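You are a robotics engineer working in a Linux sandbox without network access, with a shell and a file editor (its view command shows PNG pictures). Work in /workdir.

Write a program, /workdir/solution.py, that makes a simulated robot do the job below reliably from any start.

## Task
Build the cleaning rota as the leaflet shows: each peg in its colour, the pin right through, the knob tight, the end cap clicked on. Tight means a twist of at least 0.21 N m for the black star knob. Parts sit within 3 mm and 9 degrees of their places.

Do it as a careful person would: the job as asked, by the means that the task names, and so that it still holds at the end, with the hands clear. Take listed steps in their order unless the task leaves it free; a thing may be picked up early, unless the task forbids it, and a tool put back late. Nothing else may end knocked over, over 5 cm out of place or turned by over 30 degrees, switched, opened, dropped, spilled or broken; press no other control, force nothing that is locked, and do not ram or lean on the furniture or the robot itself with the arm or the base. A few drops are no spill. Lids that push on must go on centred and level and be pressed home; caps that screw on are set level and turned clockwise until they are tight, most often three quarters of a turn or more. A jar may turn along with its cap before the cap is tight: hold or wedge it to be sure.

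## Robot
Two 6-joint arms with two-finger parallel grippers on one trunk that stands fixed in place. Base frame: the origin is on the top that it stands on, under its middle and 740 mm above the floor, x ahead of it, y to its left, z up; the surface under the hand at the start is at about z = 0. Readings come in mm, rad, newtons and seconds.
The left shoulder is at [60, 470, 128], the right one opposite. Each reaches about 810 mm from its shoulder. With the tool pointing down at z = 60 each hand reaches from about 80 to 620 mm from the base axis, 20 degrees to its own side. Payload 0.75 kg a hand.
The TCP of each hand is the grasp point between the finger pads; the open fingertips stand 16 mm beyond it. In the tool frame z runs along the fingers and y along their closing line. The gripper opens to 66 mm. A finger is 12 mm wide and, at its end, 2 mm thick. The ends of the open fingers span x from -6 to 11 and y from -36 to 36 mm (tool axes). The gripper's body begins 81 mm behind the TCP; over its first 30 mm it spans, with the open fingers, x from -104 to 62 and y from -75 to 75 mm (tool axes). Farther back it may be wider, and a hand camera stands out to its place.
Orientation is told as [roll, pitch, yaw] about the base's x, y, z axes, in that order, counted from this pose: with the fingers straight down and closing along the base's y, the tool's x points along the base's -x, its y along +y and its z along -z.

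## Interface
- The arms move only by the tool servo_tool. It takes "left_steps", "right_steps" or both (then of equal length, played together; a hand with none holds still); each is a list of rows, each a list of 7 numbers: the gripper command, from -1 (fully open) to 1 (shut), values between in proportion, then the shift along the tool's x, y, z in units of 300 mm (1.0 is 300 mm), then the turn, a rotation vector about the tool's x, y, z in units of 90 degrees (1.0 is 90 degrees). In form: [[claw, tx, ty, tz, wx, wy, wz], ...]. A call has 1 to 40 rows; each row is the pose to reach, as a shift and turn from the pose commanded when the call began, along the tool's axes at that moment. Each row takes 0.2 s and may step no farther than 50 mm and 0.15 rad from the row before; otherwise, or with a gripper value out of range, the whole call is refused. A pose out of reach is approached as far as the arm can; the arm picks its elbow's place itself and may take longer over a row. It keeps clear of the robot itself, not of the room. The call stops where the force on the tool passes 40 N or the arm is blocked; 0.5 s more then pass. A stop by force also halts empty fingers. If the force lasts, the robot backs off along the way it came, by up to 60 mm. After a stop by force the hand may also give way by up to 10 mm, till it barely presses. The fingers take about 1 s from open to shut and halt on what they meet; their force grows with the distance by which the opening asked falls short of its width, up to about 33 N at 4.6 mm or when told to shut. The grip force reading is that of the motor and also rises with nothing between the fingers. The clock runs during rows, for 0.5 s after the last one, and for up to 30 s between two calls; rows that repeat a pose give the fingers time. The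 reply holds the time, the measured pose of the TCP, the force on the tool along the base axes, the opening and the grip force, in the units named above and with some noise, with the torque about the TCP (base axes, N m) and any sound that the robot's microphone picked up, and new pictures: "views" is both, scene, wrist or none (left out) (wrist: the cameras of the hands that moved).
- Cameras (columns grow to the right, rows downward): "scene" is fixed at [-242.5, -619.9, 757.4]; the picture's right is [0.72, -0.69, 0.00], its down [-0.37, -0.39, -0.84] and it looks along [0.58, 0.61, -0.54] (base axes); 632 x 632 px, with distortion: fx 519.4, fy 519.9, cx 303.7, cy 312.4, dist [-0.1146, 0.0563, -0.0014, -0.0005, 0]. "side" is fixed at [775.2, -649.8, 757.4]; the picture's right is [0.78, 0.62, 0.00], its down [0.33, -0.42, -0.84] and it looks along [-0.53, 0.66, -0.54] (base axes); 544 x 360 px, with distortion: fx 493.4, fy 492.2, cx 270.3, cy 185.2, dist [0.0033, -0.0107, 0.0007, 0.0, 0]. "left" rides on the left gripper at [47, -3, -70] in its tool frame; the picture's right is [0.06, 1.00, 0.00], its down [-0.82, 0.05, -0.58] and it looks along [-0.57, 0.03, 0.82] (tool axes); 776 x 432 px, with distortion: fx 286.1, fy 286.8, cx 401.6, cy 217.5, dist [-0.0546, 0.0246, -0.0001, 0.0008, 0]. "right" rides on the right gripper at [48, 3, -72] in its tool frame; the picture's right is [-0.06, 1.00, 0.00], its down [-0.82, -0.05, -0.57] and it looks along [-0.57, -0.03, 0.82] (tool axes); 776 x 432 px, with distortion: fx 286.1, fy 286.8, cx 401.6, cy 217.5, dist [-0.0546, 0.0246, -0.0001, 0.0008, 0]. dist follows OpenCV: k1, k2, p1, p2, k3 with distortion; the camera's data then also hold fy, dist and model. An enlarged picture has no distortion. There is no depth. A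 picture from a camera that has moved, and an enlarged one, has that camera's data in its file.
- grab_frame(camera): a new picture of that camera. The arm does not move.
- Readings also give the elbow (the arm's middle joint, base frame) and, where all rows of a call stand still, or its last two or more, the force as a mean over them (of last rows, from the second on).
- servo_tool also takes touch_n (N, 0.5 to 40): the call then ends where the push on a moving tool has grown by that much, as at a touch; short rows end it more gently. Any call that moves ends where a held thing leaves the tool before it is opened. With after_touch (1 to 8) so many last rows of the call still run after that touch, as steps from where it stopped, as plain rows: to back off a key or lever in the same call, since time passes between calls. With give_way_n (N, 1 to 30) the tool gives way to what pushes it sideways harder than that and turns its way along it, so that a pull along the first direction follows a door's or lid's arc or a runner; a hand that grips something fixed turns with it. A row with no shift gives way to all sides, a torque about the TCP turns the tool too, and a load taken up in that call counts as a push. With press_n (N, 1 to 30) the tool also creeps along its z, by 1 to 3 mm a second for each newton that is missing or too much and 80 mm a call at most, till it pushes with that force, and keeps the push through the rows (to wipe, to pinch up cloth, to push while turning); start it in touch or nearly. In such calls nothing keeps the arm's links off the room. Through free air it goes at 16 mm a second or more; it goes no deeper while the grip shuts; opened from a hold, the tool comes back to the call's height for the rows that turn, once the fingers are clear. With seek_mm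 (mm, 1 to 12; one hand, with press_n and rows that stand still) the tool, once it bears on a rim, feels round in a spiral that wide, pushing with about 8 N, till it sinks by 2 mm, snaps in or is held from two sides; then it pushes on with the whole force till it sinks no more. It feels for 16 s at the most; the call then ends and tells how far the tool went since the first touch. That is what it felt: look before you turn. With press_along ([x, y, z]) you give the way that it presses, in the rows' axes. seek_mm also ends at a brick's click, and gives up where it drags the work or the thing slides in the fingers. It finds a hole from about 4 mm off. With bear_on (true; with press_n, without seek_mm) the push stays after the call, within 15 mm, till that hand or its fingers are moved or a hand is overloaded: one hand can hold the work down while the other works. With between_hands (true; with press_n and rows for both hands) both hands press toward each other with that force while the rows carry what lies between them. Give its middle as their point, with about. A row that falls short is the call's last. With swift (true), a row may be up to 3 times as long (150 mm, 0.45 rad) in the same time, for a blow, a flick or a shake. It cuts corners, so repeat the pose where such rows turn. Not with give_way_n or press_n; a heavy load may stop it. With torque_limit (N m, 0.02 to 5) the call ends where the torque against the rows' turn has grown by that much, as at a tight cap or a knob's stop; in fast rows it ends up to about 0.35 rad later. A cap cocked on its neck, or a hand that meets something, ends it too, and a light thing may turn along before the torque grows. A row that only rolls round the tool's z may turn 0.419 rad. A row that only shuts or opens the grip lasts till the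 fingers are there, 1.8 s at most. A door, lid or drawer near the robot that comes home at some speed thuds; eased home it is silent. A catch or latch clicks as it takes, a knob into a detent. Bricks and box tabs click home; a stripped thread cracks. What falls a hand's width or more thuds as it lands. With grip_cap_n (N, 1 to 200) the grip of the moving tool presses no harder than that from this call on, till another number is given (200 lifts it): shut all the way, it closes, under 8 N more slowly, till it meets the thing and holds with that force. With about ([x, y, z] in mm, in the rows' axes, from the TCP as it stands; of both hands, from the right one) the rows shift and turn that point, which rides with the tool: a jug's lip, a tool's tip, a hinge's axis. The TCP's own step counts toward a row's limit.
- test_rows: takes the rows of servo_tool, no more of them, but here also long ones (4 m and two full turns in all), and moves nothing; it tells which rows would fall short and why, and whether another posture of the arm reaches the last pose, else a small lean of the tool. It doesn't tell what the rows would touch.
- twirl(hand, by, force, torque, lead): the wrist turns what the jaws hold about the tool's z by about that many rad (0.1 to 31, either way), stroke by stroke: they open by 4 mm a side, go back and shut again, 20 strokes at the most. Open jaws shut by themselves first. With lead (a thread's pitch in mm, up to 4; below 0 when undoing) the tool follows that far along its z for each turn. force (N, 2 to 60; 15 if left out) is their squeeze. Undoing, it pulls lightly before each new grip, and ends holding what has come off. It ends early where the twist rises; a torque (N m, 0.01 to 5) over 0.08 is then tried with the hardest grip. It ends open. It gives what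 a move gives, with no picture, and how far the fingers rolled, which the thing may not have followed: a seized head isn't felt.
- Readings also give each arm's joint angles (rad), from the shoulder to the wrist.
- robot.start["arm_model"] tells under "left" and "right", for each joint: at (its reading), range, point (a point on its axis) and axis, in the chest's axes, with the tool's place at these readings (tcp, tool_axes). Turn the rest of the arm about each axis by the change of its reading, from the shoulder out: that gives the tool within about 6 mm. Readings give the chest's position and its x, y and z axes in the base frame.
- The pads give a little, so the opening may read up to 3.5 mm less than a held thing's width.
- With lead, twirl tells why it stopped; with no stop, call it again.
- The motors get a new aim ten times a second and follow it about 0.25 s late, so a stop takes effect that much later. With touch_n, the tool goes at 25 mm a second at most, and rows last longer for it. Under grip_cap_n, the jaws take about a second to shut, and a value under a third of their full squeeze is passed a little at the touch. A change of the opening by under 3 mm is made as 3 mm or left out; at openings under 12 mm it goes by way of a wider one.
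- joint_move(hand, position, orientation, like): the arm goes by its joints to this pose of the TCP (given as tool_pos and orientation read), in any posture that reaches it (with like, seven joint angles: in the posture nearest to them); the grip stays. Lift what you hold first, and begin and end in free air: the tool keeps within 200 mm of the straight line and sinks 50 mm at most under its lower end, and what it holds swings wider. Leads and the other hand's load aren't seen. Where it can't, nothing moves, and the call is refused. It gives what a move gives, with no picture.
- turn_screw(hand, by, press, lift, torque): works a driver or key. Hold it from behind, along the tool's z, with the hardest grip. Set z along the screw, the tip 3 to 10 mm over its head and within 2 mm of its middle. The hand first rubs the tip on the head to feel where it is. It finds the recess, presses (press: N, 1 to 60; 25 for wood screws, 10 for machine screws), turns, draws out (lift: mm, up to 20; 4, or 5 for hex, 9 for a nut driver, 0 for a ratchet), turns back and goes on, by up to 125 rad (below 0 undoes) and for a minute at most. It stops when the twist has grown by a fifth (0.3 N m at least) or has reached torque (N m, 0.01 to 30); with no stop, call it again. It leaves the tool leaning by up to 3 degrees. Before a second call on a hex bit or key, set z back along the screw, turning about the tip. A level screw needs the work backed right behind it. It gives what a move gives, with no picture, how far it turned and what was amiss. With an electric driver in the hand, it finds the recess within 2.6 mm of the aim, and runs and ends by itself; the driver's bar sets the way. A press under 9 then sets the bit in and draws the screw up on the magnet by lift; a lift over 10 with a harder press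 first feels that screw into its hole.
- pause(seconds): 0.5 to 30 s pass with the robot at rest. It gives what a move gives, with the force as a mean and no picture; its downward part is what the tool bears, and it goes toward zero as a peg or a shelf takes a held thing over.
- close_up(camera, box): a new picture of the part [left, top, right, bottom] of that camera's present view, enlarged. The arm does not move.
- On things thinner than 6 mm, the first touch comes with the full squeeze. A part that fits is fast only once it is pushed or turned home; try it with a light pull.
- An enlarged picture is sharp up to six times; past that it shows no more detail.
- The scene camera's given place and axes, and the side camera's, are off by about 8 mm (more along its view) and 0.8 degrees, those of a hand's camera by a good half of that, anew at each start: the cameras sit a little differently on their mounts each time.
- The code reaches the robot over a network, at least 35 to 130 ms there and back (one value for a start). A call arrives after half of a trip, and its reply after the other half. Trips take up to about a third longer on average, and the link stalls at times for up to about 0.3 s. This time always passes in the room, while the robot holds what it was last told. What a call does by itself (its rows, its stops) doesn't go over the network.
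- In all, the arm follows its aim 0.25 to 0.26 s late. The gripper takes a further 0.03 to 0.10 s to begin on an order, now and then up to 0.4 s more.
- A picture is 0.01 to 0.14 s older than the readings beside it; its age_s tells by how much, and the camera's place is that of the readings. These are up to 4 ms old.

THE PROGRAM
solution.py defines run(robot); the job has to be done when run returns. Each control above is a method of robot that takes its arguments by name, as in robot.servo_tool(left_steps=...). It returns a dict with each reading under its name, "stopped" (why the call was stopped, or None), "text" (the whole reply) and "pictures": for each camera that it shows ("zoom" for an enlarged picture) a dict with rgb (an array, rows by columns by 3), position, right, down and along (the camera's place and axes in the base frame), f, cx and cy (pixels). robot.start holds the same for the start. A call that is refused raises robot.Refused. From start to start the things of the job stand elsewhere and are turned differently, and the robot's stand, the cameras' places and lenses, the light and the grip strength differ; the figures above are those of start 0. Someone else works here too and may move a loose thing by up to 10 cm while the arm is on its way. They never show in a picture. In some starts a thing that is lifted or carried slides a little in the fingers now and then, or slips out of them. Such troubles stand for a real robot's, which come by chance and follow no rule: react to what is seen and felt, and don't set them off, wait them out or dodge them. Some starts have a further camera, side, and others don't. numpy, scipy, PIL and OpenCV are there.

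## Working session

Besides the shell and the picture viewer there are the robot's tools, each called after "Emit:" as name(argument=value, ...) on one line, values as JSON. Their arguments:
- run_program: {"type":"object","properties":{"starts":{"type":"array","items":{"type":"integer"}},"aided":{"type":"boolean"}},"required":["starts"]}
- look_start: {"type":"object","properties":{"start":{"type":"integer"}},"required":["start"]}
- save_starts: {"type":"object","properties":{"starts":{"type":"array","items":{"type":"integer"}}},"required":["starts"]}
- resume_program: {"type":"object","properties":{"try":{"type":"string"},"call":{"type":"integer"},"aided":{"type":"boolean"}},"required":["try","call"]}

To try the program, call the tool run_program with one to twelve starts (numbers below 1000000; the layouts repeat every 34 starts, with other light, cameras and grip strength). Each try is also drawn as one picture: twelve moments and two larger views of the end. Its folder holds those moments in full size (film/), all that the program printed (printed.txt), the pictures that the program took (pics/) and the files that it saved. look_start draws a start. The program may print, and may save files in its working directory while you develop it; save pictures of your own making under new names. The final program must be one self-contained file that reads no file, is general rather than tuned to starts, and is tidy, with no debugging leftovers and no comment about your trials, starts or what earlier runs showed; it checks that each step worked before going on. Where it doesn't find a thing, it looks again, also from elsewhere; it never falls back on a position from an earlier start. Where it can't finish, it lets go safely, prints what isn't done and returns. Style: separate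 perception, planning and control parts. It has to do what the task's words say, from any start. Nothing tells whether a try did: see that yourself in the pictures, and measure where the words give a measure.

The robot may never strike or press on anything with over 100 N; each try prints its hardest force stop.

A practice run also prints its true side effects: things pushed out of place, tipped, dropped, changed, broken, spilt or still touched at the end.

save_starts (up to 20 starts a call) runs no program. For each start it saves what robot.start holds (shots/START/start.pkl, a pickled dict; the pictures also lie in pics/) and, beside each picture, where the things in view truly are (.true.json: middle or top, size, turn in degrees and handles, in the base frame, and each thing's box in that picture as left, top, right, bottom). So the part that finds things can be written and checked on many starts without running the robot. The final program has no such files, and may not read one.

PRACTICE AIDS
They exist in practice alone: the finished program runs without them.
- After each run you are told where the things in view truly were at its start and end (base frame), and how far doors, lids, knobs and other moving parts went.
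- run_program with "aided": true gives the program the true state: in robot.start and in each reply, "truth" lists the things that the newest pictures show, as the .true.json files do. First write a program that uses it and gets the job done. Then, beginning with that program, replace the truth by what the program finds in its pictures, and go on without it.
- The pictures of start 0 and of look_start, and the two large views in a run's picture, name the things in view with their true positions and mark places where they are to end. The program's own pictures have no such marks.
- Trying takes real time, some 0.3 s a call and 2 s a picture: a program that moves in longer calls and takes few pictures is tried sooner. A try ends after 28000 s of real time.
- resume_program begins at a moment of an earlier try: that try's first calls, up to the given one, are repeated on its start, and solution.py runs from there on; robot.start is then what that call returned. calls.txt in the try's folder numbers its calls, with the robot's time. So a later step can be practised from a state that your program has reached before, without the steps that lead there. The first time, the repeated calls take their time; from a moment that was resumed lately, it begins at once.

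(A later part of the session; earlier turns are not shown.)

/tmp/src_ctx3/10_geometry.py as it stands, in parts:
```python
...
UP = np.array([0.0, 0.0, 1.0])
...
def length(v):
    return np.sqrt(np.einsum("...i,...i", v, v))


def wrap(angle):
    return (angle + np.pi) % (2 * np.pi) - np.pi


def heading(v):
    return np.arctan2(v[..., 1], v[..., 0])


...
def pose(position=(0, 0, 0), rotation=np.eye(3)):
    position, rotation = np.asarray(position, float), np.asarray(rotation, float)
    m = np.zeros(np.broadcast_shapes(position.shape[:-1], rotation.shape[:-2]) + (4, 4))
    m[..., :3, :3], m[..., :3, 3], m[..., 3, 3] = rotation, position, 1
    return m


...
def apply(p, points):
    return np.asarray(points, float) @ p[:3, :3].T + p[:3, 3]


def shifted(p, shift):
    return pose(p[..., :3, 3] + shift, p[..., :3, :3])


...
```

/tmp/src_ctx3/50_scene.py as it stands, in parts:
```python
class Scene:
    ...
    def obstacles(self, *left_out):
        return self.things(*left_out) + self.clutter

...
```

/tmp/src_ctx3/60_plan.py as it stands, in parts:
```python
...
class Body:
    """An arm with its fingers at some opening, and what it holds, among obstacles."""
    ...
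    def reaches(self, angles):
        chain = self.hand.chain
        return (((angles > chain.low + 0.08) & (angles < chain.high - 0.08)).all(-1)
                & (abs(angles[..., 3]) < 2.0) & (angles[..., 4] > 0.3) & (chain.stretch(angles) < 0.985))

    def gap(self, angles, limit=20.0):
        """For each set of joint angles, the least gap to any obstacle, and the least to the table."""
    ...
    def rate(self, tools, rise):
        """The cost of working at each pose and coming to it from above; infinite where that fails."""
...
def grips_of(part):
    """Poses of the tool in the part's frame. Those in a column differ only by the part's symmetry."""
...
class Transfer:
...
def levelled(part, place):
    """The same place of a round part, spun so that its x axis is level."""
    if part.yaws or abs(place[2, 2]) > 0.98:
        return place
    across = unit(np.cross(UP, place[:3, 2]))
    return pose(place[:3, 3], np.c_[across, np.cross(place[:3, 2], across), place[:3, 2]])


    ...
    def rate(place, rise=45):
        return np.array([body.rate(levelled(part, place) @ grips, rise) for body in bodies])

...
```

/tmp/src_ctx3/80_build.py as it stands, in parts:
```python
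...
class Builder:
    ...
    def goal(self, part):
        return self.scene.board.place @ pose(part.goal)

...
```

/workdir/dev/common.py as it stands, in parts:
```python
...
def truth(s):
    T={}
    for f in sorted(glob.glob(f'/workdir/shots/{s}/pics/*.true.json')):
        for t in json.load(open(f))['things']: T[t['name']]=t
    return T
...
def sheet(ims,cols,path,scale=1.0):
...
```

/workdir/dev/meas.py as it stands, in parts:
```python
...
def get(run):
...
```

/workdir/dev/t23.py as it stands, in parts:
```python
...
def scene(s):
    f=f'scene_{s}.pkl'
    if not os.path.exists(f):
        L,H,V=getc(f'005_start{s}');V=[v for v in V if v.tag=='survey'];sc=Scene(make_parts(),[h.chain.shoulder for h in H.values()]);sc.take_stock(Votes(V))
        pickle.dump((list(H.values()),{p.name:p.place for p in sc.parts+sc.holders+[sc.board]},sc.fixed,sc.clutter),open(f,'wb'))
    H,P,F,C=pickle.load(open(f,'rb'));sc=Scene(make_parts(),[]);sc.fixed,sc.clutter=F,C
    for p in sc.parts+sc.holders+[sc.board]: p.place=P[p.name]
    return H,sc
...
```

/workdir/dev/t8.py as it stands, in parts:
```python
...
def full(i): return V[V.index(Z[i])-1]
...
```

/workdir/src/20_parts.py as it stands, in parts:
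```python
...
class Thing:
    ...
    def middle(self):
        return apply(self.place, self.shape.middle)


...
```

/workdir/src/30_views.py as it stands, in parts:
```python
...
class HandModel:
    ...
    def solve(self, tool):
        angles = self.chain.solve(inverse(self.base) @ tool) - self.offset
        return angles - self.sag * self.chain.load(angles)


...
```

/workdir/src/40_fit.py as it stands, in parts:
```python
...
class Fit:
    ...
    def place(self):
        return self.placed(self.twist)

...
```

```bash
cd /workdir; ls runs/011_start0 | head -20; for r in 010 011 012; do echo "== $r"; f=$(ls runs/${r}_start0/*.py 2>/dev/null | head -1); [ -n "$f" ] && awk '/^def _run\(robot\)/{p=1} p' $f | grep -v _RESUME | head -60; done; cut -c1-170 runs/011_start0/trace.txt | head -130
```

```text
calls.txt
film
film.png
fits.pkl
log.pkl
pics
printed.txt
solution.py
state.pkl
trace.txt
== 010
def _run(robot):
    b, arm = begin(robot)
    b.install(b.part['collar'])
    TRACE(truth('collar'), truth('pointer'), truth('lock pin'))
    part = b.part['knob']; part.pitch = 0
    tr = plan_transfer(part, b.goal(part), b.hands[:1], b.scene.obstacles(part))
    TRACE('KNOB', tr.place is None, STATE(b))
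    b.take(part, tr.grip @ pose((2, 0, 0)))
    place = b.carry(part, b.goal(part), part.entry + 14)
    view = arm.look(); b.check_load(view)
    b.sight(b.scene.board, [view], [1.5, 1.5, 0.3, 0.1, 0.1, 1], 0.2)
    spot = apply(b.scene.board.place, part.goal); place = pose(spot, place[:3, :3])
    arm.travel(arm.hand.solve(shifted(place, np.outer(part.entry + np.array([14, 9]), UP)) @ inverse(arm.load.place)))
    foot = arm.load.place[:3, 3]; TRACE('foot', foot)
    for h in (7, 5, 3, 1, -1, -3, -5, -7):
        miss = spot + (28 + h) * UP - apply(arm.tool, foot)
        arm.slide(miss * [0.6, 0.6, 0] - 2 * UP, foot)
        TRACE(h, apply(arm.tool, foot) - spot, force(arm), truth('knob'), extra(arm.reply))
    b.check_load(arm.look()); robot.close_up(camera='scene', box=[130, 250, 230, 350])
    for k in range(3):
        r = robot.twirl(hand='left', by=6.28, lead=2.0, torque=0.3); arm.note(r)
        TRACE('twirl', r['t'], apply(arm.tool, foot) - spot, force(arm), arm.opening, arm.angles[5], truth('knob'), r['stopped'], extra(r))
        robot.grab_frame(camera='left'); robot.close_up(camera='scene', box=[130, 250, 230, 350])
== 011
def _run(robot):
    b, arm = begin(robot)
    part = b.part['knob']; part.pitch = 0
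    tr = plan_transfer(part, b.goal(part), b.hands[:1], b.scene.obstacles(part))
    b.take(part, tr.grip @ pose((2, 0, 0)))
    places = spins_of(part, b.goal(part)); q = arm.hand.solve(places @ inverse(arm.load.place))
    place = places[abs(q[:, 5] + 2.8).argmin()]
    b.go(shifted(place, 42 * UP) @ inverse(arm.load.place))
    view = arm.look()
    b.sight(b.scene.board, [view], [1.5, 1.5, 0.3, 0.1, 0.1, 1], 0.2)
    spot = apply(b.scene.board.place, part.goal); place = pose(spot, place[:3, :3])
    foot = arm.load.place[:3, 3]; TRACE('foot', foot)
    def say(*a): TRACE(*a, apply(arm.tool, foot) - spot, force(arm), arm.reply['left_ft_torque'][2], '%.2f' % arm.angles[5], arm.opening, truth('knob'), truth('collar'), truth('pointer'), truth('board'), extra(arm.reply))
    for h in (38, 35, 32, 29, 26, 18, 11, 9, 7, 5.5, 4):
        miss = spot + h * UP - apply(arm.tool, foot)
        arm.slide(miss * [0.6, 0.6, 1], foot); say('down', h)
    zoomscene(robot)
    for k in range(7):
        stop = None
        while arm.angles[5] < 2 and not stop:
            stop = roll(arm, 0.78, torque_limit=0.12); say('roll')
        zoomscene(robot)
        if stop: break
        arm.set_fingers(40); say('open'); arm.look()
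        roll(arm, -2.8 - arm.angles[5])
        arm.slide((spot - apply(arm.tool, foot * UP)) * [1, 1, 0] - 1.0 * UP, foot * UP)
        arm.set_fingers(0); say('shut')
    for k in range(12):
        roll(arm, 0.04); say('fine')
== 012
def _run(robot):
    b, arm = begin(robot)
    part = b.part['knob']
    b.release(part, b.goal(part))
    b.sight(b.scene.board, [arm.look()], [4, 4, 0.3, 0.1, 0.1, 2], 0.2)
    part = b.part['cap']
    tr = plan_transfer(part, b.goal(part), b.hands[:1], b.scene.obstacles(part))
    b.take(part, tr.grip)
    place = b.carry(part, b.goal(part), part.entry + 14)
    view = arm.look(); b.check_load(view)
    b.sight(b.scene.board, [view], [1.5, 1.5, 0.3, 0.1, 0.1, 1], 0.2)
    spot = apply(b.scene.board.place, part.goal); place = pose(spot, place[:3, :3])
    foot = arm.load.place[:3, 3]; TRACE('foot', foot)
    def say(*a): TRACE(*a, apply(arm.tool, foot) - spot, force(arm), arm.opening, truth('cap'), truth('knob'), truth('board'), extra(arm.reply))
    for h in (20, 17, 14, 11, 8, 6, 4, 2, 0):
        miss = spot + h * UP - apply(arm.tool, foot)
        arm.slide(miss * [0.6, 0.6, 1], foot); say('down', h)
        if force(arm)[2] > 9: break
    zoomscene(robot)
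    for k in range(14):
        arm.slide(-1.5 * UP, foot); say('press')
        if force(arm)[2] > 32 or arm.reply['stopped']: break
    zoomscene(robot); b.check_load(arm.look())
    arm.aim, arm.slack = arm.angles * 0 + arm.aim, arm.slack
    arm.play([arm.angles] * 2); say('ease')
    b.release(part, place); say('off')
    b.sight(part, [arm.look()], [0.7, 0.7, 3, 0.5, 0.5, 0], 0); zoomscene(robot)
    b.install(b.part['plate']); TRACE(truth('plate'), truth('board'))
    b.go(PARKED)
2   sight knob #1 s0.57 v1.00 [-0.3 0.4 0 0 0 0]
5   bring 2 [-0.3 0.7 -0.5]
6   shut 27.4 [0.8 0.2 1.0]
8   held #2 s0.49 v0.62 [-0.4 -0.1 1.1 0.1 -0.4 0] 27.4
11   sight board #3 s0.81 v0.32 [0.1 0.1 0.1 0 0 0]
11 foot [0.3 -0.1 20.6]
12 down 38 [0.3 0.2 37.8] [-6.7 1.0 -3.2] 0.0 -2.84 27.4 knob 318 367 127 y-144 t1 collar 318 367 74 y106 t6 pointer 294 365 57 y-86 t6 board 328 367 55 y-89 t0 
13 down 35 [0.1 0.2 35.7] [3.2 0.1 4.4] -0.1 -2.84 27.4 knob 318 367 125 y-144 t1 collar 318 367 74 y106 t6 pointer 294 365 57 y-86 t6 board 328 367 55 y-89 t0 
14 down 32 [-0.4 0.3 32.3] [2.5 0.3 4.2] -0.0 -2.84 27.4 knob 318 367 122 y-144 t2 collar 318 367 74 y106 t6 pointer 294 365 57 y-86 t6 board 328 367 55 y-89 t0 
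15 down 29 [-0.8 -0.9 29.5] [1.2 0.1 5.1] -0.1 -2.84 27.4 knob 317 366 119 y-144 t2 collar 318 367 74 y106 t6 pointer 294 365 57 y-86 t6 board 328 367 55 y-89 t0 
16 down 26 [0.0 -0.4 25.7] [0.9 -1.2 4.9] -0.0 -2.84 27.4 knob 318 367 115 y-144 t2 collar 318 367 74 y106 t6 pointer 294 365 57 y-86 t6 board 328 367 55 y-89 t0 
17 down 18 [0.1 -0.5 18.1] [0.6 -0.9 4.3] -0.1 -2.84 27.4 knob 318 367 108 y-144 t2 collar 318 367 74 y106 t6 pointer 294 365 57 y-86 t6 board 328 367 55 y-89 t0 
18 down 11 [-0.1 -0.5 10.9] [0.2 -1.3 4.5] -0.0 -2.84 27.4 knob 318 367 100 y-144 t2 collar 318 367 74 y106 t6 pointer 294 365 57 y-86 t6 board 328 367 55 y-89 t0 
19 down 9 [-0.2 0.2 9.3] [0.2 -1.5 4.5] -0.1 -2.83 27.4 knob 318 367 99 y-144 t2 collar 318 367 74 y106 t6 pointer 294 365 57 y-86 t6 board 328 367 55 y-89 t0 
20 down 7 [-0.2 0.2 7.3] [-1.3 2.3 7.3] -0.0 -2.83 27.0 knob 318 367 97 y-146 t0 collar 318 367 74 y106 t6 pointer 293 366 57 y-86 t6 board 328 368 55 y-89 t0 
21 down 5.5 [-0.2 0.2 7.3] [-0.8 1.4 12.5] 0.0 -2.84 27.0 knob 318 367 97 y-146 t0 collar 318 367 74 y106 t5 pointer 293 366 57 y-86 t6 board 328 368 55 y-89 t0 
22 down 4 [-0.3 0.2 7.0] [-3.2 2.5 21.2] -0.0 -2.84 27.0 knob 318 367 97 y-146 t0 collar 318 367 74 y106 t5 pointer 293 366 57 y-86 t6 board 328 368 55 y-89 t0 
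24 roll [-0.2 -0.4 6.7] [-3.4 4.0 20.5] -0.0 -2.07 27.0 knob 318 367 97 y169 t0 collar 318 367 74 y106 t5 pointer 293 366 57 y-86 t6 board 328 367 55 y-89 t0 
25 roll [-0.5 -0.6 6.2] [-5.6 2.9 17.9] 0.0 -1.28 27.0 knob 318 367 97 y124 t0 collar 318 367 74 y106 t5 pointer 293 366 57 y-86 t6 board 328 367 55 y-89 t0 
26 roll [-0.8 -0.3 6.1] [-4.9 3.4 16.9] -0.0 -0.51 27.0 knob 318 367 96 y79 t0 collar 318 367 74 y106 t5 pointer 293 366 57 y-86 t6 board 328 367 55 y-89 t0 
27 roll [-0.8 0.1 5.7] [-3.8 2.9 15.7] 0.0 0.27 27.0 knob 318 367 96 y33 t0 collar 318 367 74 y106 t5 pointer 293 366 57 y-86 t6 board 328 367 55 y-89 t0 
28 roll [-0.7 0.3 5.2] [-5.5 1.9 15.8] 0.1 1.05 26.6 knob 318 367 96 y-12 t0 collar 318 367 74 y106 t5 pointer 293 366 57 y-86 t6 board 328 367 55 y-89 t0 
29 roll [-0.4 0.3 4.6] [-3.8 2.3 15.9] 0.0 1.83 27.0 knob 318 367 96 y-56 t0 collar 318 367 74 y106 t5 pointer 293 366 57 y-86 t6 board 328 367 55 y-89 t0 
30 roll [-0.1 0.2 4.6] [-6.9 2.9 15.4] 0.0 2.62 27.0 knob 318 367 96 y-102 t0 collar 318 367 74 y106 t5 pointer 293 366 57 y-86 t6 board 328 367 55 y-89 t0 
32 open [-0.7 0.4 4.8] [-3.8 0.6 -1.6] -0.0 2.62 39.9 knob 318 367 96 y-102 t0 collar 318 367 74 y106 t5 pointer 293 366 57 y-86 t6 board 328 367 55 y-89 t0 
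36 shut [0.2 -0.2 0.5] [1.0 -1.2 6.1] -0.1 -2.78 27.4 knob 318 367 96 y-101 t0 collar 318 367 74 y106 t5 pointer 293 366 57 y-86 t6 board 328 367 55 y-89 t0 
37 roll [-0.3 -0.7 0.4] [0.7 -0.2 7.4] 0.1 -2.02 27.0 knob 318 367 96 y-146 t0 collar 318 367 74 y106 t5 pointer 293 366 57 y-86 t6 board 328 367 55 y-89 t0 
38 roll [-0.8 -0.7 0.2] [-1.2 -1.1 6.0] -0.0 -1.23 27.0 knob 318 367 95 y168 t0 collar 318 367 74 y106 t5 pointer 293 366 57 y-86 t6 board 328 367 55 y-89 t0 
39 roll [-1.2 -0.4 0.1] [-3.1 -0.7 6.7] 0.0 -0.45 27.0 knob 318 367 95 y122 t0 collar 318 367 74 y106 t5 pointer 293 366 57 y-86 t6 board 328 367 55 y-89 t0 
40 roll [-1.2 0.2 0] [-0.2 -0.9 3.1] 0.0 0.33 27.0 knob 318 367 95 y77 t0 collar 318 367 74 y106 t5 pointer 293 366 57 y-86 t6 board 328 367 55 y-89 t0 
41 roll [-0.7 0.4 -0.3] [-0.2 -0.3 3.8] 0.1 1.10 27.0 knob 318 367 95 y33 t0 collar 318 367 74 y106 t5 pointer 293 366 57 y-86 t6 board 328 367 55 y-89 t0 
42 roll [-0.3 0.5 -0.6] [-0.2 0.2 3.1] 0.1 1.88 27.0 knob 318 367 95 y-13 t0 collar 318 367 74 y106 t5 pointer 293 366 57 y-86 t6 board 328 367 55 y-89 t0 
43 roll [0.1 0.2 -0.8] [1.8 -2.2 4.0] -0.0 2.66 27.0 knob 318 367 95 y-58 t0 collar 318 367 74 y106 t5 pointer 293 366 57 y-86 t6 board 328 367 55 y-89 t0 
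45 open [0.2 0.7 -0.9] [1.0 -0.8 2.8] 0.0 2.67 39.9 knob 318 367 95 y-58 t0 collar 318 367 74 y106 t5 pointer 293 366 57 y-86 t6 board 328 367 55 y-89 t0 
49 shut [0.3 -0.4 -1.5] [2.4 -0.6 2.7] -0.0 -2.80 27.0 knob 318 367 95 y-58 t0 collar 318 367 74 y106 t5 pointer 293 366 57 y-86 t6 board 328 367 55 y-89 t0 
50 roll [-0.1 -0.8 -1.6] [-0.7 1.1 2.8] 0.0 -2.04 27.0 knob 318 367 95 y-102 t0 collar 318 367 74 y106 t5 pointer 293 366 57 y-86 t6 board 328 367 55 y-89 t0 
51 roll [-0.9 -0.7 -2.2] [2.9 -1.3 5.0] 0.1 -1.25 27.0 knob 318 367 94 y-148 t0 collar 318 367 74 y106 t5 pointer 293 366 57 y-86 t6 board 328 367 55 y-89 t0 
52 roll [-1.2 -0.3 -2.3] [-0.5 0.6 2.5] 0.1 -0.47 27.0 knob 318 367 94 y167 t0 collar 318 367 74 y106 t5 pointer 293 366 57 y-86 t6 board 328 367 55 y-89 t0 
53 roll [-1.4 0.1 -2.2] [-5.2 1.6 0.8] -0.0 0.31 26.6 knob 318 367 94 y122 t0 collar 318 367 74 y106 t5 pointer 293 366 57 y-86 t6 board 328 367 55 y-89 t0 
54 roll [-0.8 0.6 -2.4] [-2.1 1.4 -0.2] -0.0 1.09 26.6 knob 318 367 94 y78 t0 collar 318 367 74 y106 t5 pointer 293 366 57 y-86 t6 board 328 367 55 y-89 t0 
55 roll [-0.2 0.7 -2.4] [1.2 -0.8 0.6] 0.1 1.87 26.6 knob 318 367 94 y33 t0 collar 318 367 74 y106 t5 pointer 293 366 57 y-86 t6 board 328 367 55 y-89 t0 
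56 roll [0.1 0.2 -2.5] [1.5 -0.6 0.7] -0.0 2.65 26.6 knob 318 367 94 y-12 t0 collar 318 367 74 y106 t5 pointer 293 366 57 y-86 t6 board 328 367 55 y-89 t0 
58 open [0.1 0.1 -2.5] [-0.9 0.7 0.1] 0.0 2.66 39.5 knob 318 367 94 y-13 t0 collar 318 367 74 y106 t5 pointer 293 366 57 y-86 t6 board 328 367 55 y-89 t0 
62 shut [-0.4 0 -3.0] [-5.1 2.2 1.1] 0.0 -2.80 27.0 knob 318 367 94 y-12 t0 collar 318 367 74 y106 t5 pointer 293 366 57 y-86 t6 board 328 368 55 y-89 t0 
63 roll [-0.5 -0.1 -3.1] [-1.6 -0.4 1.6] 0.0 -2.03 27.0 knob 318 367 93 y-57 t0 collar 318 367 74 y106 t5 pointer 293 366 57 y-86 t6 board 328 368 55 y-89 t0 
64 roll [-0.8 -0.3 -3.3] [-2.4 -1.6 4.5] 0.0 -1.24 27.0 knob 318 367 93 y-103 t0 collar 318 367 74 y106 t5 pointer 293 366 57 y-86 t6 board 328 368 55 y-89 t0 
65 roll [-0.9 -0.2 -3.4] [-4.0 -0.9 1.5] -0.0 -0.46 27.0 knob 318 367 93 y-148 t0 collar 318 367 74 y106 t5 pointer 293 366 57 y-86 t6 board 328 368 55 y-89 t0 
66 roll [-0.9 0 -3.4] [-3.3 0.2 1.7] -0.0 0.32 27.0 knob 318 367 93 y167 t0 collar 318 367 74 y106 t5 pointer 293 366 57 y-86 t6 board 328 368 55 y-89 t0 
67 roll [-0.8 -0.1 -3.3] [-1.8 -0.1 1.5] 0.1 1.09 26.6 knob 318 367 93 y122 t0 collar 318 367 74 y106 t5 pointer 293 366 57 y-86 t6 board 328 368 55 y-89 t0 
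68 roll [-0.7 0.1 -3.4] [-3.7 -0.6 0.4] 0.1 1.87 26.6 knob 318 367 93 y77 t0 collar 318 367 74 y106 t5 pointer 293 366 57 y-86 t6 board 328 368 55 y-89 t0 
69 roll [-0.5 0.1 -3.5] [-0.6 -1.7 1.5] 0.1 2.65 26.6 knob 318 367 92 y32 t0 collar 318 367 74 y106 t5 pointer 293 366 57 y-86 t6 board 328 368 55 y-89 t0 
71 open [0.7 0.7 -3.7] [2.7 -1.6 2.0] 0.0 2.67 39.5 knob 318 367 92 y32 t0 collar 318 367 74 y106 t5 pointer 293 366 57 y-86 t6 board 328 368 55 y-89 t0 
75 shut [0.5 -0.6 -4.0] [0.5 0.6 3.1] -0.0 -2.80 27.0 knob 318 367 92 y33 t0 collar 318 367 74 y106 t5 pointer 293 366 57 y-86 t6 board 328 368 55 y-89 t0 
76 roll [-0.1 -1.2 -4.4] [0.0 0.4 3.5] 0.1 -2.04 27.0 knob 318 367 92 y-12 t0 collar 318 367 74 y106 t5 pointer 293 366 57 y-86 t6 board 328 368 55 y-89 t0 
77 roll [-1.3 -1.3 -4.5] [-1.5 0.1 2.0] 0.1 -1.26 27.0 knob 318 367 92 y-57 t0 collar 318 367 74 y106 t5 pointer 293 366 57 y-86 t6 board 328 368 55 y-89 t0 
78 roll [-1.9 -0.4 -4.7] [0.2 -0.9 2.7] 0.0 -0.47 27.0 knob 318 367 92 y-102 t0 collar 318 367 74 y106 t5 pointer 293 366 57 y-86 t6 board 328 368 55 y-89 t0 
79 roll [-1.9 0.6 -4.8] [1.1 0.3 4.2] -0.0 0.30 27.0 knob 318 367 92 y-147 t0 collar 318 367 73 y106 t5 pointer 293 366 57 y-86 t6 board 328 368 55 y-89 t0 
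80 roll [-1.1 1.2 -4.9] [-2.4 2.2 0.6] 0.1 1.07 26.6 knob 318 367 92 y169 t0 collar 318 367 73 y105 t5 pointer 293 366 57 y-86 t5 board 328 368 55 y-89 t0 
81 roll [0.0 1.2 -5.0] [-0.4 0.4 -0.1] 0.0 1.87 26.6 knob 318 367 92 y123 t0 collar 318 367 73 y105 t5 pointer 293 366 57 y-86 t5 board 328 368 55 y-89 t0 
82 roll [0.2 0.6 -5.0] [-0.8 0.9 -0.1] 0.1 2.63 26.6 knob 317 367 91 y79 t0 collar 317 367 73 y104 t5 pointer 293 366 57 y-86 t5 board 327 368 55 y-90 t0 
84 open [-0.3 0.7 -5.0] [-4.6 2.5 -1.7] -0.0 2.65 39.5 knob 317 367 91 y79 t0 collar 317 367 73 y104 t4 pointer 292 366 57 y-86 t5 board 327 368 55 y-90 t0 
88 shut [-0.2 -0.4 -5.1] [-4.2 -0.5 2.3] 0.0 -2.79 27.4 knob 317 368 91 y79 t0 collar 317 367 73 y104 t4 pointer 293 366 57 y-86 t4 board 327 368 55 y-90 t0 
89 roll [-0.7 -1.2 -5.3] [-0.8 -2.2 3.0] -0.0 -2.03 27.0 knob 317 368 91 y34 t0 collar 317 367 73 y104 t4 pointer 292 366 57 y-87 t4 board 327 368 55 y-90 t0 
90 roll [-1.5 -1.1 -5.4] [-4.2 -0.3 5.4] 0.1 -1.25 27.0 knob 317 368 91 y-12 t0 collar 318 367 73 y104 t4 pointer 292 366 57 y-87 t4 board 327 368 55 y-90 t0 
91 roll [-1.9 -0.3 -5.3] [-4.2 -0.6 4.3] 0.0 -0.46 27.0 knob 317 368 91 y-57 t0 collar 318 367 73 y104 t3 pointer 292 366 57 y-87 t3 board 327 368 55 y-90 t0 
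92 roll [-1.9 0.2 -5.4] [-2.3 -1.2 4.4] -0.0 0.32 27.0 knob 317 368 91 y-102 t0 collar 318 367 73 y103 t3 pointer 292 366 58 y-87 t3 board 327 368 55 y-90 t0 
93 roll [-1.4 0.8 -5.5] [-1.1 -1.4 2.8] -0.0 1.10 27.0 knob 317 368 91 y-147 t0 collar 318 367 73 y103 t3 pointer 292 366 58 y-87 t3 board 327 368 55 y-90 t0 
94 roll [-0.6 0.8 -5.7] [-0.6 -1.8 3.0] 0.0 1.88 27.0 knob 317 368 90 y168 t0 collar 318 367 73 y103 t2 pointer 292 366 58 y-88 t2 board 327 368 55 y-90 t0 
95 roll [-0.1 0.5 -5.9] [-0.2 -2.1 0.7] 0.0 2.66 26.6 knob 317 368 90 y123 t0 collar 318 367 73 y103 t2 pointer 292 366 58 y-88 t2 board 327 368 55 y-90 t0 
97 open [0.1 0.7 -5.8] [0.0 0.3 -1.7] 0.0 2.66 39.5 knob 317 368 90 y123 t0 collar 318 367 73 y103 t2 pointer 292 366 58 y-88 t2 board 327 368 55 y-90 t0 
101 shut [0.7 -0.9 -6.0] [-2.0 0.9 2.0] -0.1 -2.79 27.0 knob 317 367 90 y123 t0 collar 318 367 73 y103 t2 pointer 292 366 58 y-88 t2 board 327 368 55 y-90 t0 
102 roll [-0.5 -1.8 -6.4] [-2.4 -0.3 3.3] 0.1 -2.03 27.0 knob 317 367 90 y78 t0 collar 318 367 72 y103 t2 pointer 292 366 58 y-88 t2 board 327 368 55 y-90 t0 
103 roll [-2.4 -1.7 -6.5] [-6.4 1.4 1.9] 0.1 -1.24 27.0 knob 317 368 90 y33 t0 collar 318 367 72 y102 t1 pointer 293 366 58 y-88 t1 board 327 368 55 y-90 t0 
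104 roll [-3.1 -0.5 -6.7] [-5.2 1.0 6.0] 0.1 -0.47 27.0 knob 317 367 90 y-12 t0 collar 318 367 72 y102 t1 pointer 293 366 58 y-88 t1 board 327 368 55 y-90 t0 
105 roll [-2.9 1.0 -6.9] [-3.0 2.6 5.9] 0.0 0.31 27.0 knob 317 367 90 y-56 t0 collar 318 367 72 y102 t0 pointer 293 366 58 y-88 t0 board 327 368 55 y-90 t0 
106 roll [-1.4 2.0 -7.1] [-5.6 4.1 4.0] 0.0 1.09 27.0 knob 317 367 90 y-101 t0 collar 318 367 72 y102 t0 pointer 293 367 58 y-89 t0 board 327 368 55 y-90 t0 
107 roll [-0.2 1.6 -7.2] [-1.4 0.8 0.1] 0.3 1.85 27.0 knob 317 367 89 y-145 t0 collar 318 367 72 y102 t0 pointer 293 367 58 y-89 t0 board 327 368 55 y-90 t0 
108 STOP stopped in row 2 (left hand): the torque grew by the amount asked; the commanded pose is now the measured one
108 roll [1.1 2.5 -7.3] [-0.9 1.8 -0.1] -0.3 2.38 26.6 knob 314 367 89 y-173 t0 collar 314 366 72 y100 t0 pointer 289 367 58 y-90 t0 board 324 367 55 y-91 t0 stopped in r
110 fine [1.2 2.5 -7.3] [-2.5 1.2 0.2] 0.1 2.38 26.6 knob 314 367 89 y-173 t0 collar 314 366 72 y100 t0 pointer 289 367 58 y-90 t0 board 324 367 55 y-91 t0 
111 fine [1.1 2.4 -7.2] [0.2 -1.1 -0.4] 0.3 2.39 26.6 knob 314 367 89 y-173 t0 collar 314 366 72 y100 t0 pointer 289 367 58 y-90 t0 board 324 367 55 y-91 t0 
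112 fine [1.8 2.6 -7.2] [4.7 0.4 0.8] 0.3 2.44 26.2 knob 314 367 89 y-173 t0 collar 314 366 72 y100 t0 pointer 289 367 58 y-90 t0 board 324 367 55 y-91 t0 
113 fine [1.9 2.7 -7.2] [-0.4 0.4 0.3] 0.4 2.46 26.2 knob 314 367 89 y-173 t0 collar 314 366 72 y100 t0 pointer 289 367 58 y-90 t0 board 324 367 55 y-91 t0 
114 fine [2.0 2.5 -7.1] [2.9 -0.5 0.4] 0.2 2.52 25.8 knob 313 367 89 y-173 t0 collar 313 367 72 y100 t0 pointer 288 367 58 y-91 t0 board 323 367 55 y-92 t0 
115 fine [2.2 2.2 -7.2] [-1.6 1.3 -0.1] -0.1 2.57 25.5 knob 312 367 89 y-173 t0 collar 313 367 72 y100 t0 pointer 287 367 58 y-91 t0 board 322 367 55 y-92 t0 
116 fine [2.4 1.8 -7.0] [1.6 0.2 0.7] -0.1 2.63 23.9 knob 311 367 89 y-173 t0 collar 312 367 72 y100 t0 pointer 286 367 58 y-91 t0 board 321 367 55 y-92 t0 
117 fine [2.5 1.5 -7.0] [1.7 0.5 -0.7] 0.0 2.66 23.6 knob 311 367 89 y-173 t0 collar 311 367 72 y100 t0 pointer 286 367 58 y-91 t0 board 321 367 55 y-92 t0 
118 fine [2.9 1.3 -6.8] [4.3 -1.7 -0.1] 0.1 2.69 22.8 knob 310 367 89 y-173 t0 collar 311 367 72 y100 t0 pointer 285 367 58 y-91 t0 board 320 367 55 y-92 t0 
119 fine [3.1 1.0 -7.0] [4.1 -0.6 0.7] 0.1 2.73 22.4 knob 310 368 89 y-173 t0 collar 311 367 72 y100 t0 pointer 285 368 58 y-91 t0 board 320 367 55 y-92 t0 
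120 fine [3.6 0.8 -6.9] [8.4 -3.3 0] 0.2 2.76 22.4 knob 310 368 89 y-173 t0 collar 310 367 72 y100 t0 pointer 285 368 58 y-91 t0 board 320 367 55 y-92 t0 
121 fine [3.3 0.8 -6.9] [2.3 -0.8 0.3] 0.5 2.77 22.4 knob 309 368 89 y-174 t0 collar 310 367 72 y99 t0 pointer 285 368 58 y-91 t0 board 319 367 55 y-92 t0 
121 END cpu 2 mem 127
```

```bash
cd /workdir; cat dev/t23.py dev/lib.py dev/common.py dev/t31.py dev/fits.py dev/tr.py; time python3 dev/t23.py 3 4 8 16 17
```

```text
from meas import *
def scene(s):
    f=f'scene_{s}.pkl'
    if not os.path.exists(f):
        L,H,V=getc(f'005_start{s}');V=[v for v in V if v.tag=='survey'];sc=Scene(make_parts(),[h.chain.shoulder for h in H.values()]);sc.take_stock(Votes(V))
        pickle.dump((list(H.values()),{p.name:p.place for p in sc.parts+sc.holders+[sc.board]},sc.fixed,sc.clutter),open(f,'wb'))
    H,P,F,C=pickle.load(open(f,'rb'));sc=Scene(make_parts(),[]);sc.fixed,sc.clutter=F,C
    for p in sc.parts+sc.holders+[sc.board]: p.place=P[p.name]
    return H,sc
if __name__=='__main__':
  for s in map(int,sys.argv[1:]):
    H,sc=scene(s);o=[];t=time.time()
    if s==0: c=H[0].chain;print(len(gripper_balls()),c.upper,c.fore,c.hand,c.bend,c.low,c.high,c.forward([0,-0.25,1.8,0,1.6,0])[:3,2:])
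    for p in sc.parts:
        goal=sc.board.place@pose(p.goal);w=p.name[:3]
        if p.name=='plate' and p.place[0,1]<0: p.place=p.place@pose([0,0,0],rot(2,np.pi))
        for k in range(4):
            T=plan_transfer(p,goal,H,sc.obstacles(p))
            if T is None: w+=' NONE';break
            w+=' %s%.0f(%.1f)'%('LR'[H.index(T.hand)],np.degrees(np.arctan2(T.grip[2,0],-T.grip[2,2])),T.cost)
            if T.place is None: break
            p.place=T.place
        p.place=goal
        if not w.endswith((' L0(0.1)',' L0(0.2)',' L0(0.3)',' L0(0.4)')) or k: o.append(w)
    print(s,'%.0fs'%(time.time()-t),' | '.join(o),flush=True)
import glob,os,sys,time
for f in sorted(glob.glob('/workdir/src/*.py')): exec(compile(open(f).read(),f,'exec'))
from common import *
np.set_printoptions(precision=2,suppress=True,linewidth=170)
def mkhands(d):
    H={}
    for h in ('left','right'):
        c=Chain(d['arm_model'][h],d['chest position'])
        q=c.read(d[h+'_joint angles'],d[h+'_tool_pos'],d[h+'_orientation']);p=d['pictures'][h]
        H[h]=HandModel(c,inverse(c.forward(q))@pose(p['position'],Rotation.from_matrix(np.c_[p['right'],p['down'],p['along']]).as_matrix()))
    return H
def loadrun(run,tags=None):
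    L=pickle.load(open(f'/workdir/runs/{run}/log.pkl','rb'));H=mkhands(L[0][2])
    files={c:sorted(glob.glob(f'/workdir/runs/{run}/pics/*_{c}.png'),key=lambda f:int(os.path.basename(f).split('_')[0])) for c in ('left','right','zoom','scene','side')}
    V=[];last=None
    for c in files:
        k=sum(c in r['pictures'] for _,_,r,_ in L);files[c]=files[c][len(files[c])-k:] if k else []
    for n,(name,kw,r,tag) in enumerate(L):
        if 'left_tool_pos' in r: last=r
        for c,p in r['pictures'].items():
            f=files[c].pop(0) if files[c] else None;h=kw['camera'] if c=='zoom' else c
            if f and h in H and (tags is None or tag in tags) and name!='start':
                q=H[h].chain.read(last[h+'_joint angles'],last[h+'_tool_pos'],last[h+'_orientation'])
                v=View(dict(p,rgb=np.array(Image.open(f))[...,:3]),H[h],q,last[h+'_width']);v.tag=tag;v.side=h;v.file=f;v.call=n;v.zoom=c=='zoom';v.exposure=.77 if v.zoom else 1;V.append(v)
    return L,H,V
import json,glob,pickle,numpy as np,cv2
from PIL import Image
def truth(s):
    T={}
    for f in sorted(glob.glob(f'/workdir/shots/{s}/pics/*.true.json')):
        for t in json.load(open(f))['things']: T[t['name']]=t
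    return T
def start(s): return pickle.load(open(f'/workdir/shots/{s}/start.pkl','rb'))
def proj(p,X):
    X=np.asarray(X,float); d=X-p['position']
    x=d@p['right'];y=d@p['down'];z=d@p['along']
    x=x/z;y=y/z
    if 'dist' in p:
        k1,k2,p1,p2,k3=p['dist']; r=x*x+y*y; g=1+k1*r+k2*r*r+k3*r**3
        x,y=x*g+2*p1*x*y+p2*(r+2*x*x),y*g+p1*(r+2*y*y)+2*p2*x*y
    return np.stack([p['f']*x+p['cx'],p.get('fy',p['f'])*y+p['cy']],-1)
def sheet(ims,cols,path,scale=1.0):
    ims=[np.asarray(i) for i in ims]
    if scale!=1: ims=[cv2.resize(i,None,fx=scale,fy=scale,interpolation=cv2.INTER_AREA if scale<1 else cv2.INTER_CUBIC) for i in ims]
    h=max(i.shape[0] for i in ims);w=max(i.shape[1] for i in ims)
    rows=(len(ims)+cols-1)//cols
    W=np.zeros((rows*h,cols*w,3),np.uint8)
    for k,i in enumerate(ims):
        if i.ndim==2: i=np.dstack([i]*3)
        W[(k//cols)*h:(k//cols)*h+i.shape[0],(k%cols)*w:(k%cols)*w+i.shape[1]]=i[...,:3]
    Image.fromarray(W).save(path)
from meas import *
L,H,V,S,F=loadnew('018_start0');print(list(V));z=[v for v in V.values() if v.zoom][0];n=V[z.call-1]
st=[s for s in S if s['call']==n.call][0];sh=PEGS['purple'];P=n.tool@st['load'][1];print(st['load'][1])
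sp=np.array([1.5,.4,1,.7,2,0]);f=Fit(sh,P,[n],sp,n.tool[:3,:3]).refine();print(f.twist*sp,f.score)
f.refine(z);print(f.twist*sp,f.score);f=Fit(sh,P,[z],sp,n.tool[:3,:3]).search().refine();print(f.twist*sp,f.score)
sp=np.array([1.5,1.5,.1,.1,.1,.2])
for vs in ([n],[z]):
    g=Fit(DISC,st['parts']['disc']['place'],vs,sp,screens=[Thing(sh,P)]).refine();print(g.twist*sp,g.score)
print(n.rgb[110:255,272:532].mean((0,1)),z.rgb.mean((0,1)))
sheet([draw(f,z,600),draw(f,n,600)],2,'/tmp/a.png')
import sys;from common import *
ims=[]
for a in sys.argv[1:]:
    if 'start' in a: F={f[0]:f for f in pickle.load(open(f'/workdir/runs/{a}/fits.pkl','rb'))};continue
    r=list(map(int,a.split('-')));ims+=[cv2.imdecode(F[k][1],1) for k in range(r[0],r[-1]+1) if k in F]
sheet(ims,min(6,len(ims)),'/tmp/a.png')
import sys,pickle,numpy as np
L=pickle.load(open(f'/workdir/runs/{sys.argv[1]}/log.pkl','rb'));a,b=map(int,sys.argv[2].split('-'));last=None
for n,(name,kw,r,tag) in list(enumerate(L))[a:b+1]:
    h='right' if 'right_steps' in kw or kw.get('hand')=='right' else 'left'
    o=['%s %d %d %d y%d t%d'%(k,*t['centre'],t['yaw'],t['tilt']) for k in sys.argv[3:] for t in r.get('truth',[]) if k in t['name']]
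    if o!=last or b-a<25: print(n,r.get(h+'_tool_pos'),r.get(h+'_ft_force'),r.get(h+'_width'),'|',' | '.join(o))
    last=oTraceback (most recent call last):
  File "/workdir/dev/t23.py", line 12, in <module>
    H,sc=scene(s);o=[];t=time.time()
         ~~~~~^^^
  File "/workdir/dev/t23.py", line 5, in scene
    L,H,V=getc(f'005_start{s}');V=[v for v in V if v.tag=='survey'];sc=Scene(make_parts(),[h.chain.shoulder for h in H.values()]);sc.take_stock(Votes(V))
          ~~~~^^^^^^^^^^^^^^^^^
  File "/workdir/dev/meas.py", line 52, in getc
    L,H,V=get(run)
          ~~~^^^^^
  File "/workdir/dev/meas.py", line 9, in get
    T=calibrate(list(H.values()),W);P,m=T.cross();np.save(f,[h.errors for h in H.values()])
                                        ^^^^^^^
AttributeError: 'numpy.ndarray' object has no attribute 'cross'

real	0m4.362s
user	0m5.747s
sys	0m0.458s
```

```bash
cd /workdir/dev; cat meas.py | sed -n 40,61p; cat sub.py; time python3 t23.py 0 1 2 3 4 5 8 16 17 19 26 27
```

```text
    sh=shape_of(t['name']);c=np.array(t['centre']);y=np.radians(t['yaw']);a=np.radians(t['tilt'])
    Rs=[rot(2,y)@rot(0,a)] if t['tilt'] in(0,180) else [rot(2,y+k*np.pi/6)@rot(0,a) for k in range(12)]
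    out=[pose(c-R@sh.middle,R) for R in Rs]
    if t['tilt']==0: out[0][2,3]=t['foot_top_z'][0]
    return out
def draw(fit,v,size=150,k=None):
    c=v.project(apply(fit.place,fit.shape.middle));r=max(14,1.3*fit.shape.radius*v.focal[0]/v.depth(apply(fit.place,fit.shape.middle)));k=size/2/r
    im=cv2.warpAffine(v.rgb,np.array([[k,0,size/2-k*c[0]],[0,k,size/2-k*c[1]]]),(size,size),flags=cv2.INTER_CUBIC)
    for p in v.project(Outline(fit.shape,fit.place,v,getattr(fit,'screens',())).points): cv2.circle(im,tuple(np.rint((p-c)*k+size/2).astype(int)),0 if size<250 else 1,(255,0,255),-1)
    return im
PAL=np.array([(255,0,0),(255,140,0),(255,255,0),(0,200,0),(0,0,255),(160,0,200),(0,0,0),(255,255,255),(150,150,150),(90,120,90),(140,90,40),(0,170,190)],np.uint8)
def getc(run):
    L,H,V=get(run)
    for n,h in H.items(): h.table=table_colour([v for v in V if v.side==n and v.tag=='survey'])
    for v in V:
        if v.zoom: v.labels=name_colours(v.rgb,v.hand.table*.77)
    return L,H,V
def loadnew(run):
    L,H,V=loadrun(run);S=pickle.load(open(f'/workdir/runs/{run}/state.pkl','rb'));S.pop('maps',0);S=sorted(S.values(),key=lambda s:s['call'])
    for h,(e,t) in zip(H.values(),S[-1]['hands']): h.adjust(e);h.table=t
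    for v in V: v.locate()
    return L,H,{v.call:v for v in V},S,{f[0]:f for f in pickle.load(open(f'/workdir/runs/{run}/fits.pkl','rb'))}
def sub(p,*pairs):
    s=open(p).read()
    for a,b in zip(pairs[::2],pairs[1::2]):
        assert a in s,(p,a); s=s.replace(a,b)
    open(p,'w').write(s)
675 305.87441867537734 299.9089361789675 199.71306917675668 0.1960686844080181 [-3.05 -1.82  0.03 -3.05 -1.83 -3.05] [3.05 1.22 3.11 3.05 2.2  3.05] [[ -0.01 341.68]
 [  0.   470.  ]
 [ -1.   239.96]]
0 2s pin R-90(2.7) L53(1.3) | gre L15(0.4) | blu L15(0.6)
1 4s poi L15(0.4) | pin L45(1.7) | gre L15(0.4) | blu L-143(5.1) L53(1.5) | whi L-15(0.6) | col L28(0.7)
2 6s spa R28(0.7) | pin R53(1.4) | red R37(1.0) | ora R-15(0.7) | gre R-15(0.4) | blu R0(1.7) L-15(0.4) | pur L-15(0.4) | bla L28(0.8) | whi R90(2.7) L53(1.5) | kno R28(0.7) | pla R0(1.4) L0(0.2)
3 2s pin NONE | gre L15(0.4) | blu L-15(0.6) | whi L37(0.9)
4 4s spa L-15(0.3) | pin R37(0.9) | red L-15(0.4) | ora L-15(0.7) | yel L-15(0.5) | gre R28(0.8) | blu L-28(1.3) | pur L-15(0.6) | bla L90(2.8) L53(1.3) | whi L-15(0.4) | col L15(0.3) | pla L37(1.0)
5 4s pin R-90(2.7) L53(1.2) | red L-15(0.5) | ora L0(0.5) | gre L15(0.4) | blu L-15(0.6) | pur L53(1.3) | col R0(1.4) L0(0.3) | pla L-15(0.3)
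8 5s poi NONE | pin NONE | yel L90(2.6) L53(1.4) | gre L15(0.5) | blu L15(0.6) | whi L-15(0.5)
16 6s spa NONE | pin R53(1.8) | red R-45(1.7) | ora R-15(0.5) | gre R-15(0.4) | blu R-90(3.1) L53(1.8) | pur L28(1.0) | bla L28(0.8) | whi R37(1.0) | kno L-15(0.4) | pla R45(1.2)
17 5s poi L15(0.5) | pin NONE | ora L-15(0.5) | yel L53(1.4) | gre L28(0.8) | blu L28(0.8) | bla L0(0.5) | whi R0(1.4) L0(0.3) | col R0(1.5) L0(0.3) | pla L-15(0.3)
19 8s spa L28(0.8) | pin R-90(2.7) L53(1.3) | red R53(1.6) | ora L28(0.8) | yel L15(0.5) | gre R28(0.8) | blu R90(3.1) L53(1.9) | pur L53(1.4) | bla L-15(0.6) | whi R0(1.4) L0(0.3) | col R37(1.1) | pla L37(0.9)
26 4s spa L-15(0.4) | pin R53(2.1) | red L-15(0.4) | ora L-15(0.8) | yel L-15(0.5) | gre L28(0.8) | blu L37(1.0) | bla L-15(0.5) | whi R37(1.3) | col R45(1.4) | kno L-15(0.3) | pla L37(0.8)
27 2s pin R-28(0.8) | red R28(0.8) | ora R-15(0.5) | gre R-15(0.5) | blu L37(1.3) | pur L-15(0.6) | whi R37(1.0) | col R28(0.7) | pla L37(1.0)
real	0m52.653s
user	1m27.290s
sys	0m1.022s
```

```bash
cd /workdir/dev; cat > t40.py <<'E'
from t23 import *
def topview(sc,p,size=420,r=140):
    im=np.full((size,size,3),255,np.uint8);c=p.middle[:2]
    def px(X): return np.rint(size/2-(X[:,1::-1]-c[::-1])*size/2/r).astype(np.int32)
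    for t in sc.obstacles():
        col=(255,0,0) if t is p else (0,160,0) if t in sc.clutter else (0,0,255) if t in sc.fixed else (0,0,0)
        for s in t.shape.solids: cv2.polylines(im,[cv2.convexHull(px(apply(t.place,s.corners)))],True,col)
    return im
if __name__=='__main__':
  ims=[]
  for a in sys.argv[1:]:
    s,n=a.split(':');H,sc=scene(int(s));p=[p for p in sc.parts if p.name.startswith(n)][0]
    for q in sc.parts[:sc.parts.index(p)]: q.place=sc.board.place@pose(q.goal)
    hd=apply(p.place,p.hold);print(a,hd,p.place[:3,2],[(round(length((hd-h.chain.shoulder)[:2])),round(np.degrees(wrap(heading(p.place[:3,2])-heading(hd-h.chain.shoulder))))) for h in H]);ims.append(topview(sc,p))
  sheet(ims,4,'/tmp/a.png')
E
python3 t40.py 3:pin 8:poi 8:pin 16:spa 17:pin; python3 - <<'E'
from common import *
for s in range(34):
    o=[]
    for n,t in truth(s).items():
        c=np.array(t.get('centre',t.get('top'))[:2]);d=min(np.hypot(*(c-[60,y])) for y in (470,-470))
        if d>560: o.append('%s %d %s y%s t%s'%(n,d,c,t.get('yaw'),t.get('tilt')))
    if o: print(s,o)
E
```

```text
3:pin [599.98  42.15   8.  ] [-0.45 -0.89  0.1 ] [(689, -79), (744, -161)]
8:poi [442.7  566.47  -0.02] [0. 0. 1.] [(395, -14), (1105, -70)]
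8:pin [599.21 -54.77   8.36] [ 0.97 -0.21  0.1 ] [(752, 32), (681, -50)]
16:spa [ 167.66 -287.32    0.17] [0. 0. 1.] [(765, 82), (212, -59)]
17:pin [549.46 -56.3    7.69] [-0.68  0.72  0.1 ] [(719, -179), (641, 93)]
0 ['lock pin 561 [415. -35.] y80.0 t84']
1 ['white room peg 564 [419. -35.] y152.0 t0', 'lock pin 694 [594. -26.] y-138.0 t84', 'tall collar 637 [546.  57.] y122.0 t0']
2 ['flat spacer 584 [ 578. -200.] y-2.0 t0']
3 ['white room peg 578 [474. -66.] y8.0 t0', 'lock pin 687 [607.  54.] y-29.0 t85']
4 ['black room peg 576 [416. -16.] y92.0 t90', 'title plate 565 [458. -68.] y-87.0 t0']
5 ['title plate 583 [470.  55.] y-87.0 t0']
6 ['tall collar 573 [493. -94.] y-72.0 t0']
7 ['title plate 577 [456. -49.] y-96.0 t0']
8 ['lock pin 670 [587. -55.] y77.0 t84']
9 ['title plate 564 [454. -66.] y-82.0 t0']
10 ['title plate 573 [451. -51.] y-81.0 t0']
11 ['lock pin 665 [595.  75.] y-153.0 t84']
12 ['lock pin 575 [ 540. -153.] y10.0 t84', 'title plate 571 [469. -71.] y-96.0 t0']
13 ['title plate 565 [447. -57.] y-80.0 t0']
14 ['lock pin 565 [448. -58.] y-104.0 t84']
15 ['white room peg 574 [ 531. -141.] y9.0 t0', 'tall collar 648 [549. -44.] y-171.0 t0', 'title plate 605 [466. -21.] y-84.0 t0']
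17 ['lock pin 645 [558. -60.] y-134.0 t84', 'title plate 563 [458.  71.] y-80.0 t0']
18 ['title plate 596 [477. -43.] y-103.0 t0']
19 ['lock pin 579 [ 536. -139.] y70.0 t84']
20 ['lock pin 654 [526.  10.] y29.0 t84', 'tall collar 578 [531. 134.] y147.0 t0']
21 ['lock pin 590 [494. -70.] y33.0 t84']
22 ['lock pin 649 [586. -89.] y165.0 t84', 'tall collar 572 [434. -36.] y-55.0 t0', 'title plate 638 [503.  10.] y-89.0 t0']
23 ['lock pin 652 [545. -33.] y-23.0 t84', 'tall collar 585 [576. 193.] y108.0 t0']
24 ['lock pin 596 [551. 131.] y72.0 t84']
25 ['lock pin 624 [547.  79.] y118.0 t84']
26 ['tall collar 667 [598. -75.] y-84.0 t0']
27 ['title plate 575 [464. -60.] y-83.0 t0']
28 ['lock pin 585 [ 582. -205.] y-74.0 t84', 'title plate 593 [497. -68.] y-90.0 t0']
29 ['lock pin 589 [506. -84.] y72.0 t85', 'title plate 602 [475.  33.] y-87.0 t0']
30 ['title plate 593 [481. -52.] y-71.0 t0']
31 ['flat spacer 567 [467.  74.] y-13.0 t0']
32 ['lock pin 600 [525. -90.] y-99.0 t84', 'title plate 584 [437.  23.] y-86.0 t0']
33 ['title plate 565 [453. -63.] y-83.0 t0']
```

View /tmp/a.png

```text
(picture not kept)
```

```bash
cd /workdir/dev; cat > t41.py <<'E'
from t23 import *
for a in sys.argv[1:]:
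    s,n=a.split(':');H,sc=scene(int(s));p=[p for p in sc.parts if p.name.startswith(n)][0]
    for q in sc.parts[:sc.parts.index(p)]: q.place=sc.board.place@pose(q.goal)
    G=grips_of(p);goal=sc.board.place@pose(p.goal);print(a,p.place[:3,3],goal[:3,3])
    for h in H:
        b=Body(h,p.width+9,sc.obstacles(p));T=levelled(p,p.place)@G
        print(' take',b.rate(T,45).min(0),'fit',b.rate(shifted(goal,p.drop*UP)@G,p.entry+25).min(0))
        q=h.solve(T[0]);ok=b.reaches(q)
        if ok.any():
            print('  ',ok*1,b.gap(q[ok]))
            for o in sc.obstacles(p):
                g=Body(h,p.width+9,[o]).gap(q[ok])[0]
                if g.min()<1: print('   blocked by',getattr(o,'name','?'),o.middle,o.shape.radius,g)
E
python3 t41.py 8:poi 16:spa
```

```text
8:poi [430.16 576.4   -1.22] [325.33 385.23  54.13]
 take [inf inf inf inf inf inf inf inf inf inf] fit [0.28 0.26 0.32 0.31 0.56 0.5  0.48 0.53 0.48 0.76]
   [1 1 1 1 1 1 1 1 1 1] (array([20.  , 20.  , 16.74, 20.  , 11.12, 20.  , 14.96, 20.  ,  0.16, 20.  ]), array([-0.02, -0.02, -0.02, -0.02, -0.02, -0.02, -0.02, -0.02, -0.02, -0.02]))
   blocked by ? [683.5 355.5 150. ] 298.09813820284086 [20.   20.   20.   20.   20.   20.   20.   20.    0.16 20.  ]
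 take [inf inf inf inf inf inf inf inf inf inf] fit [inf inf inf inf inf inf inf inf inf inf]
16:spa [ 167.66 -287.32   -1.03] [317.24  83.83  17.67]
 take [inf inf inf inf inf] fit [0.1  0.15 0.17 0.23 0.42]
 take [inf inf inf inf inf] fit [ inf  inf  inf 0.34 0.37]
   [1 1 1 1 1] (array([20.  , 14.97, 20.  ,  2.55, 20.  ]), array([0.17, 0.17, 0.17, 0.17, 0.17]))
```

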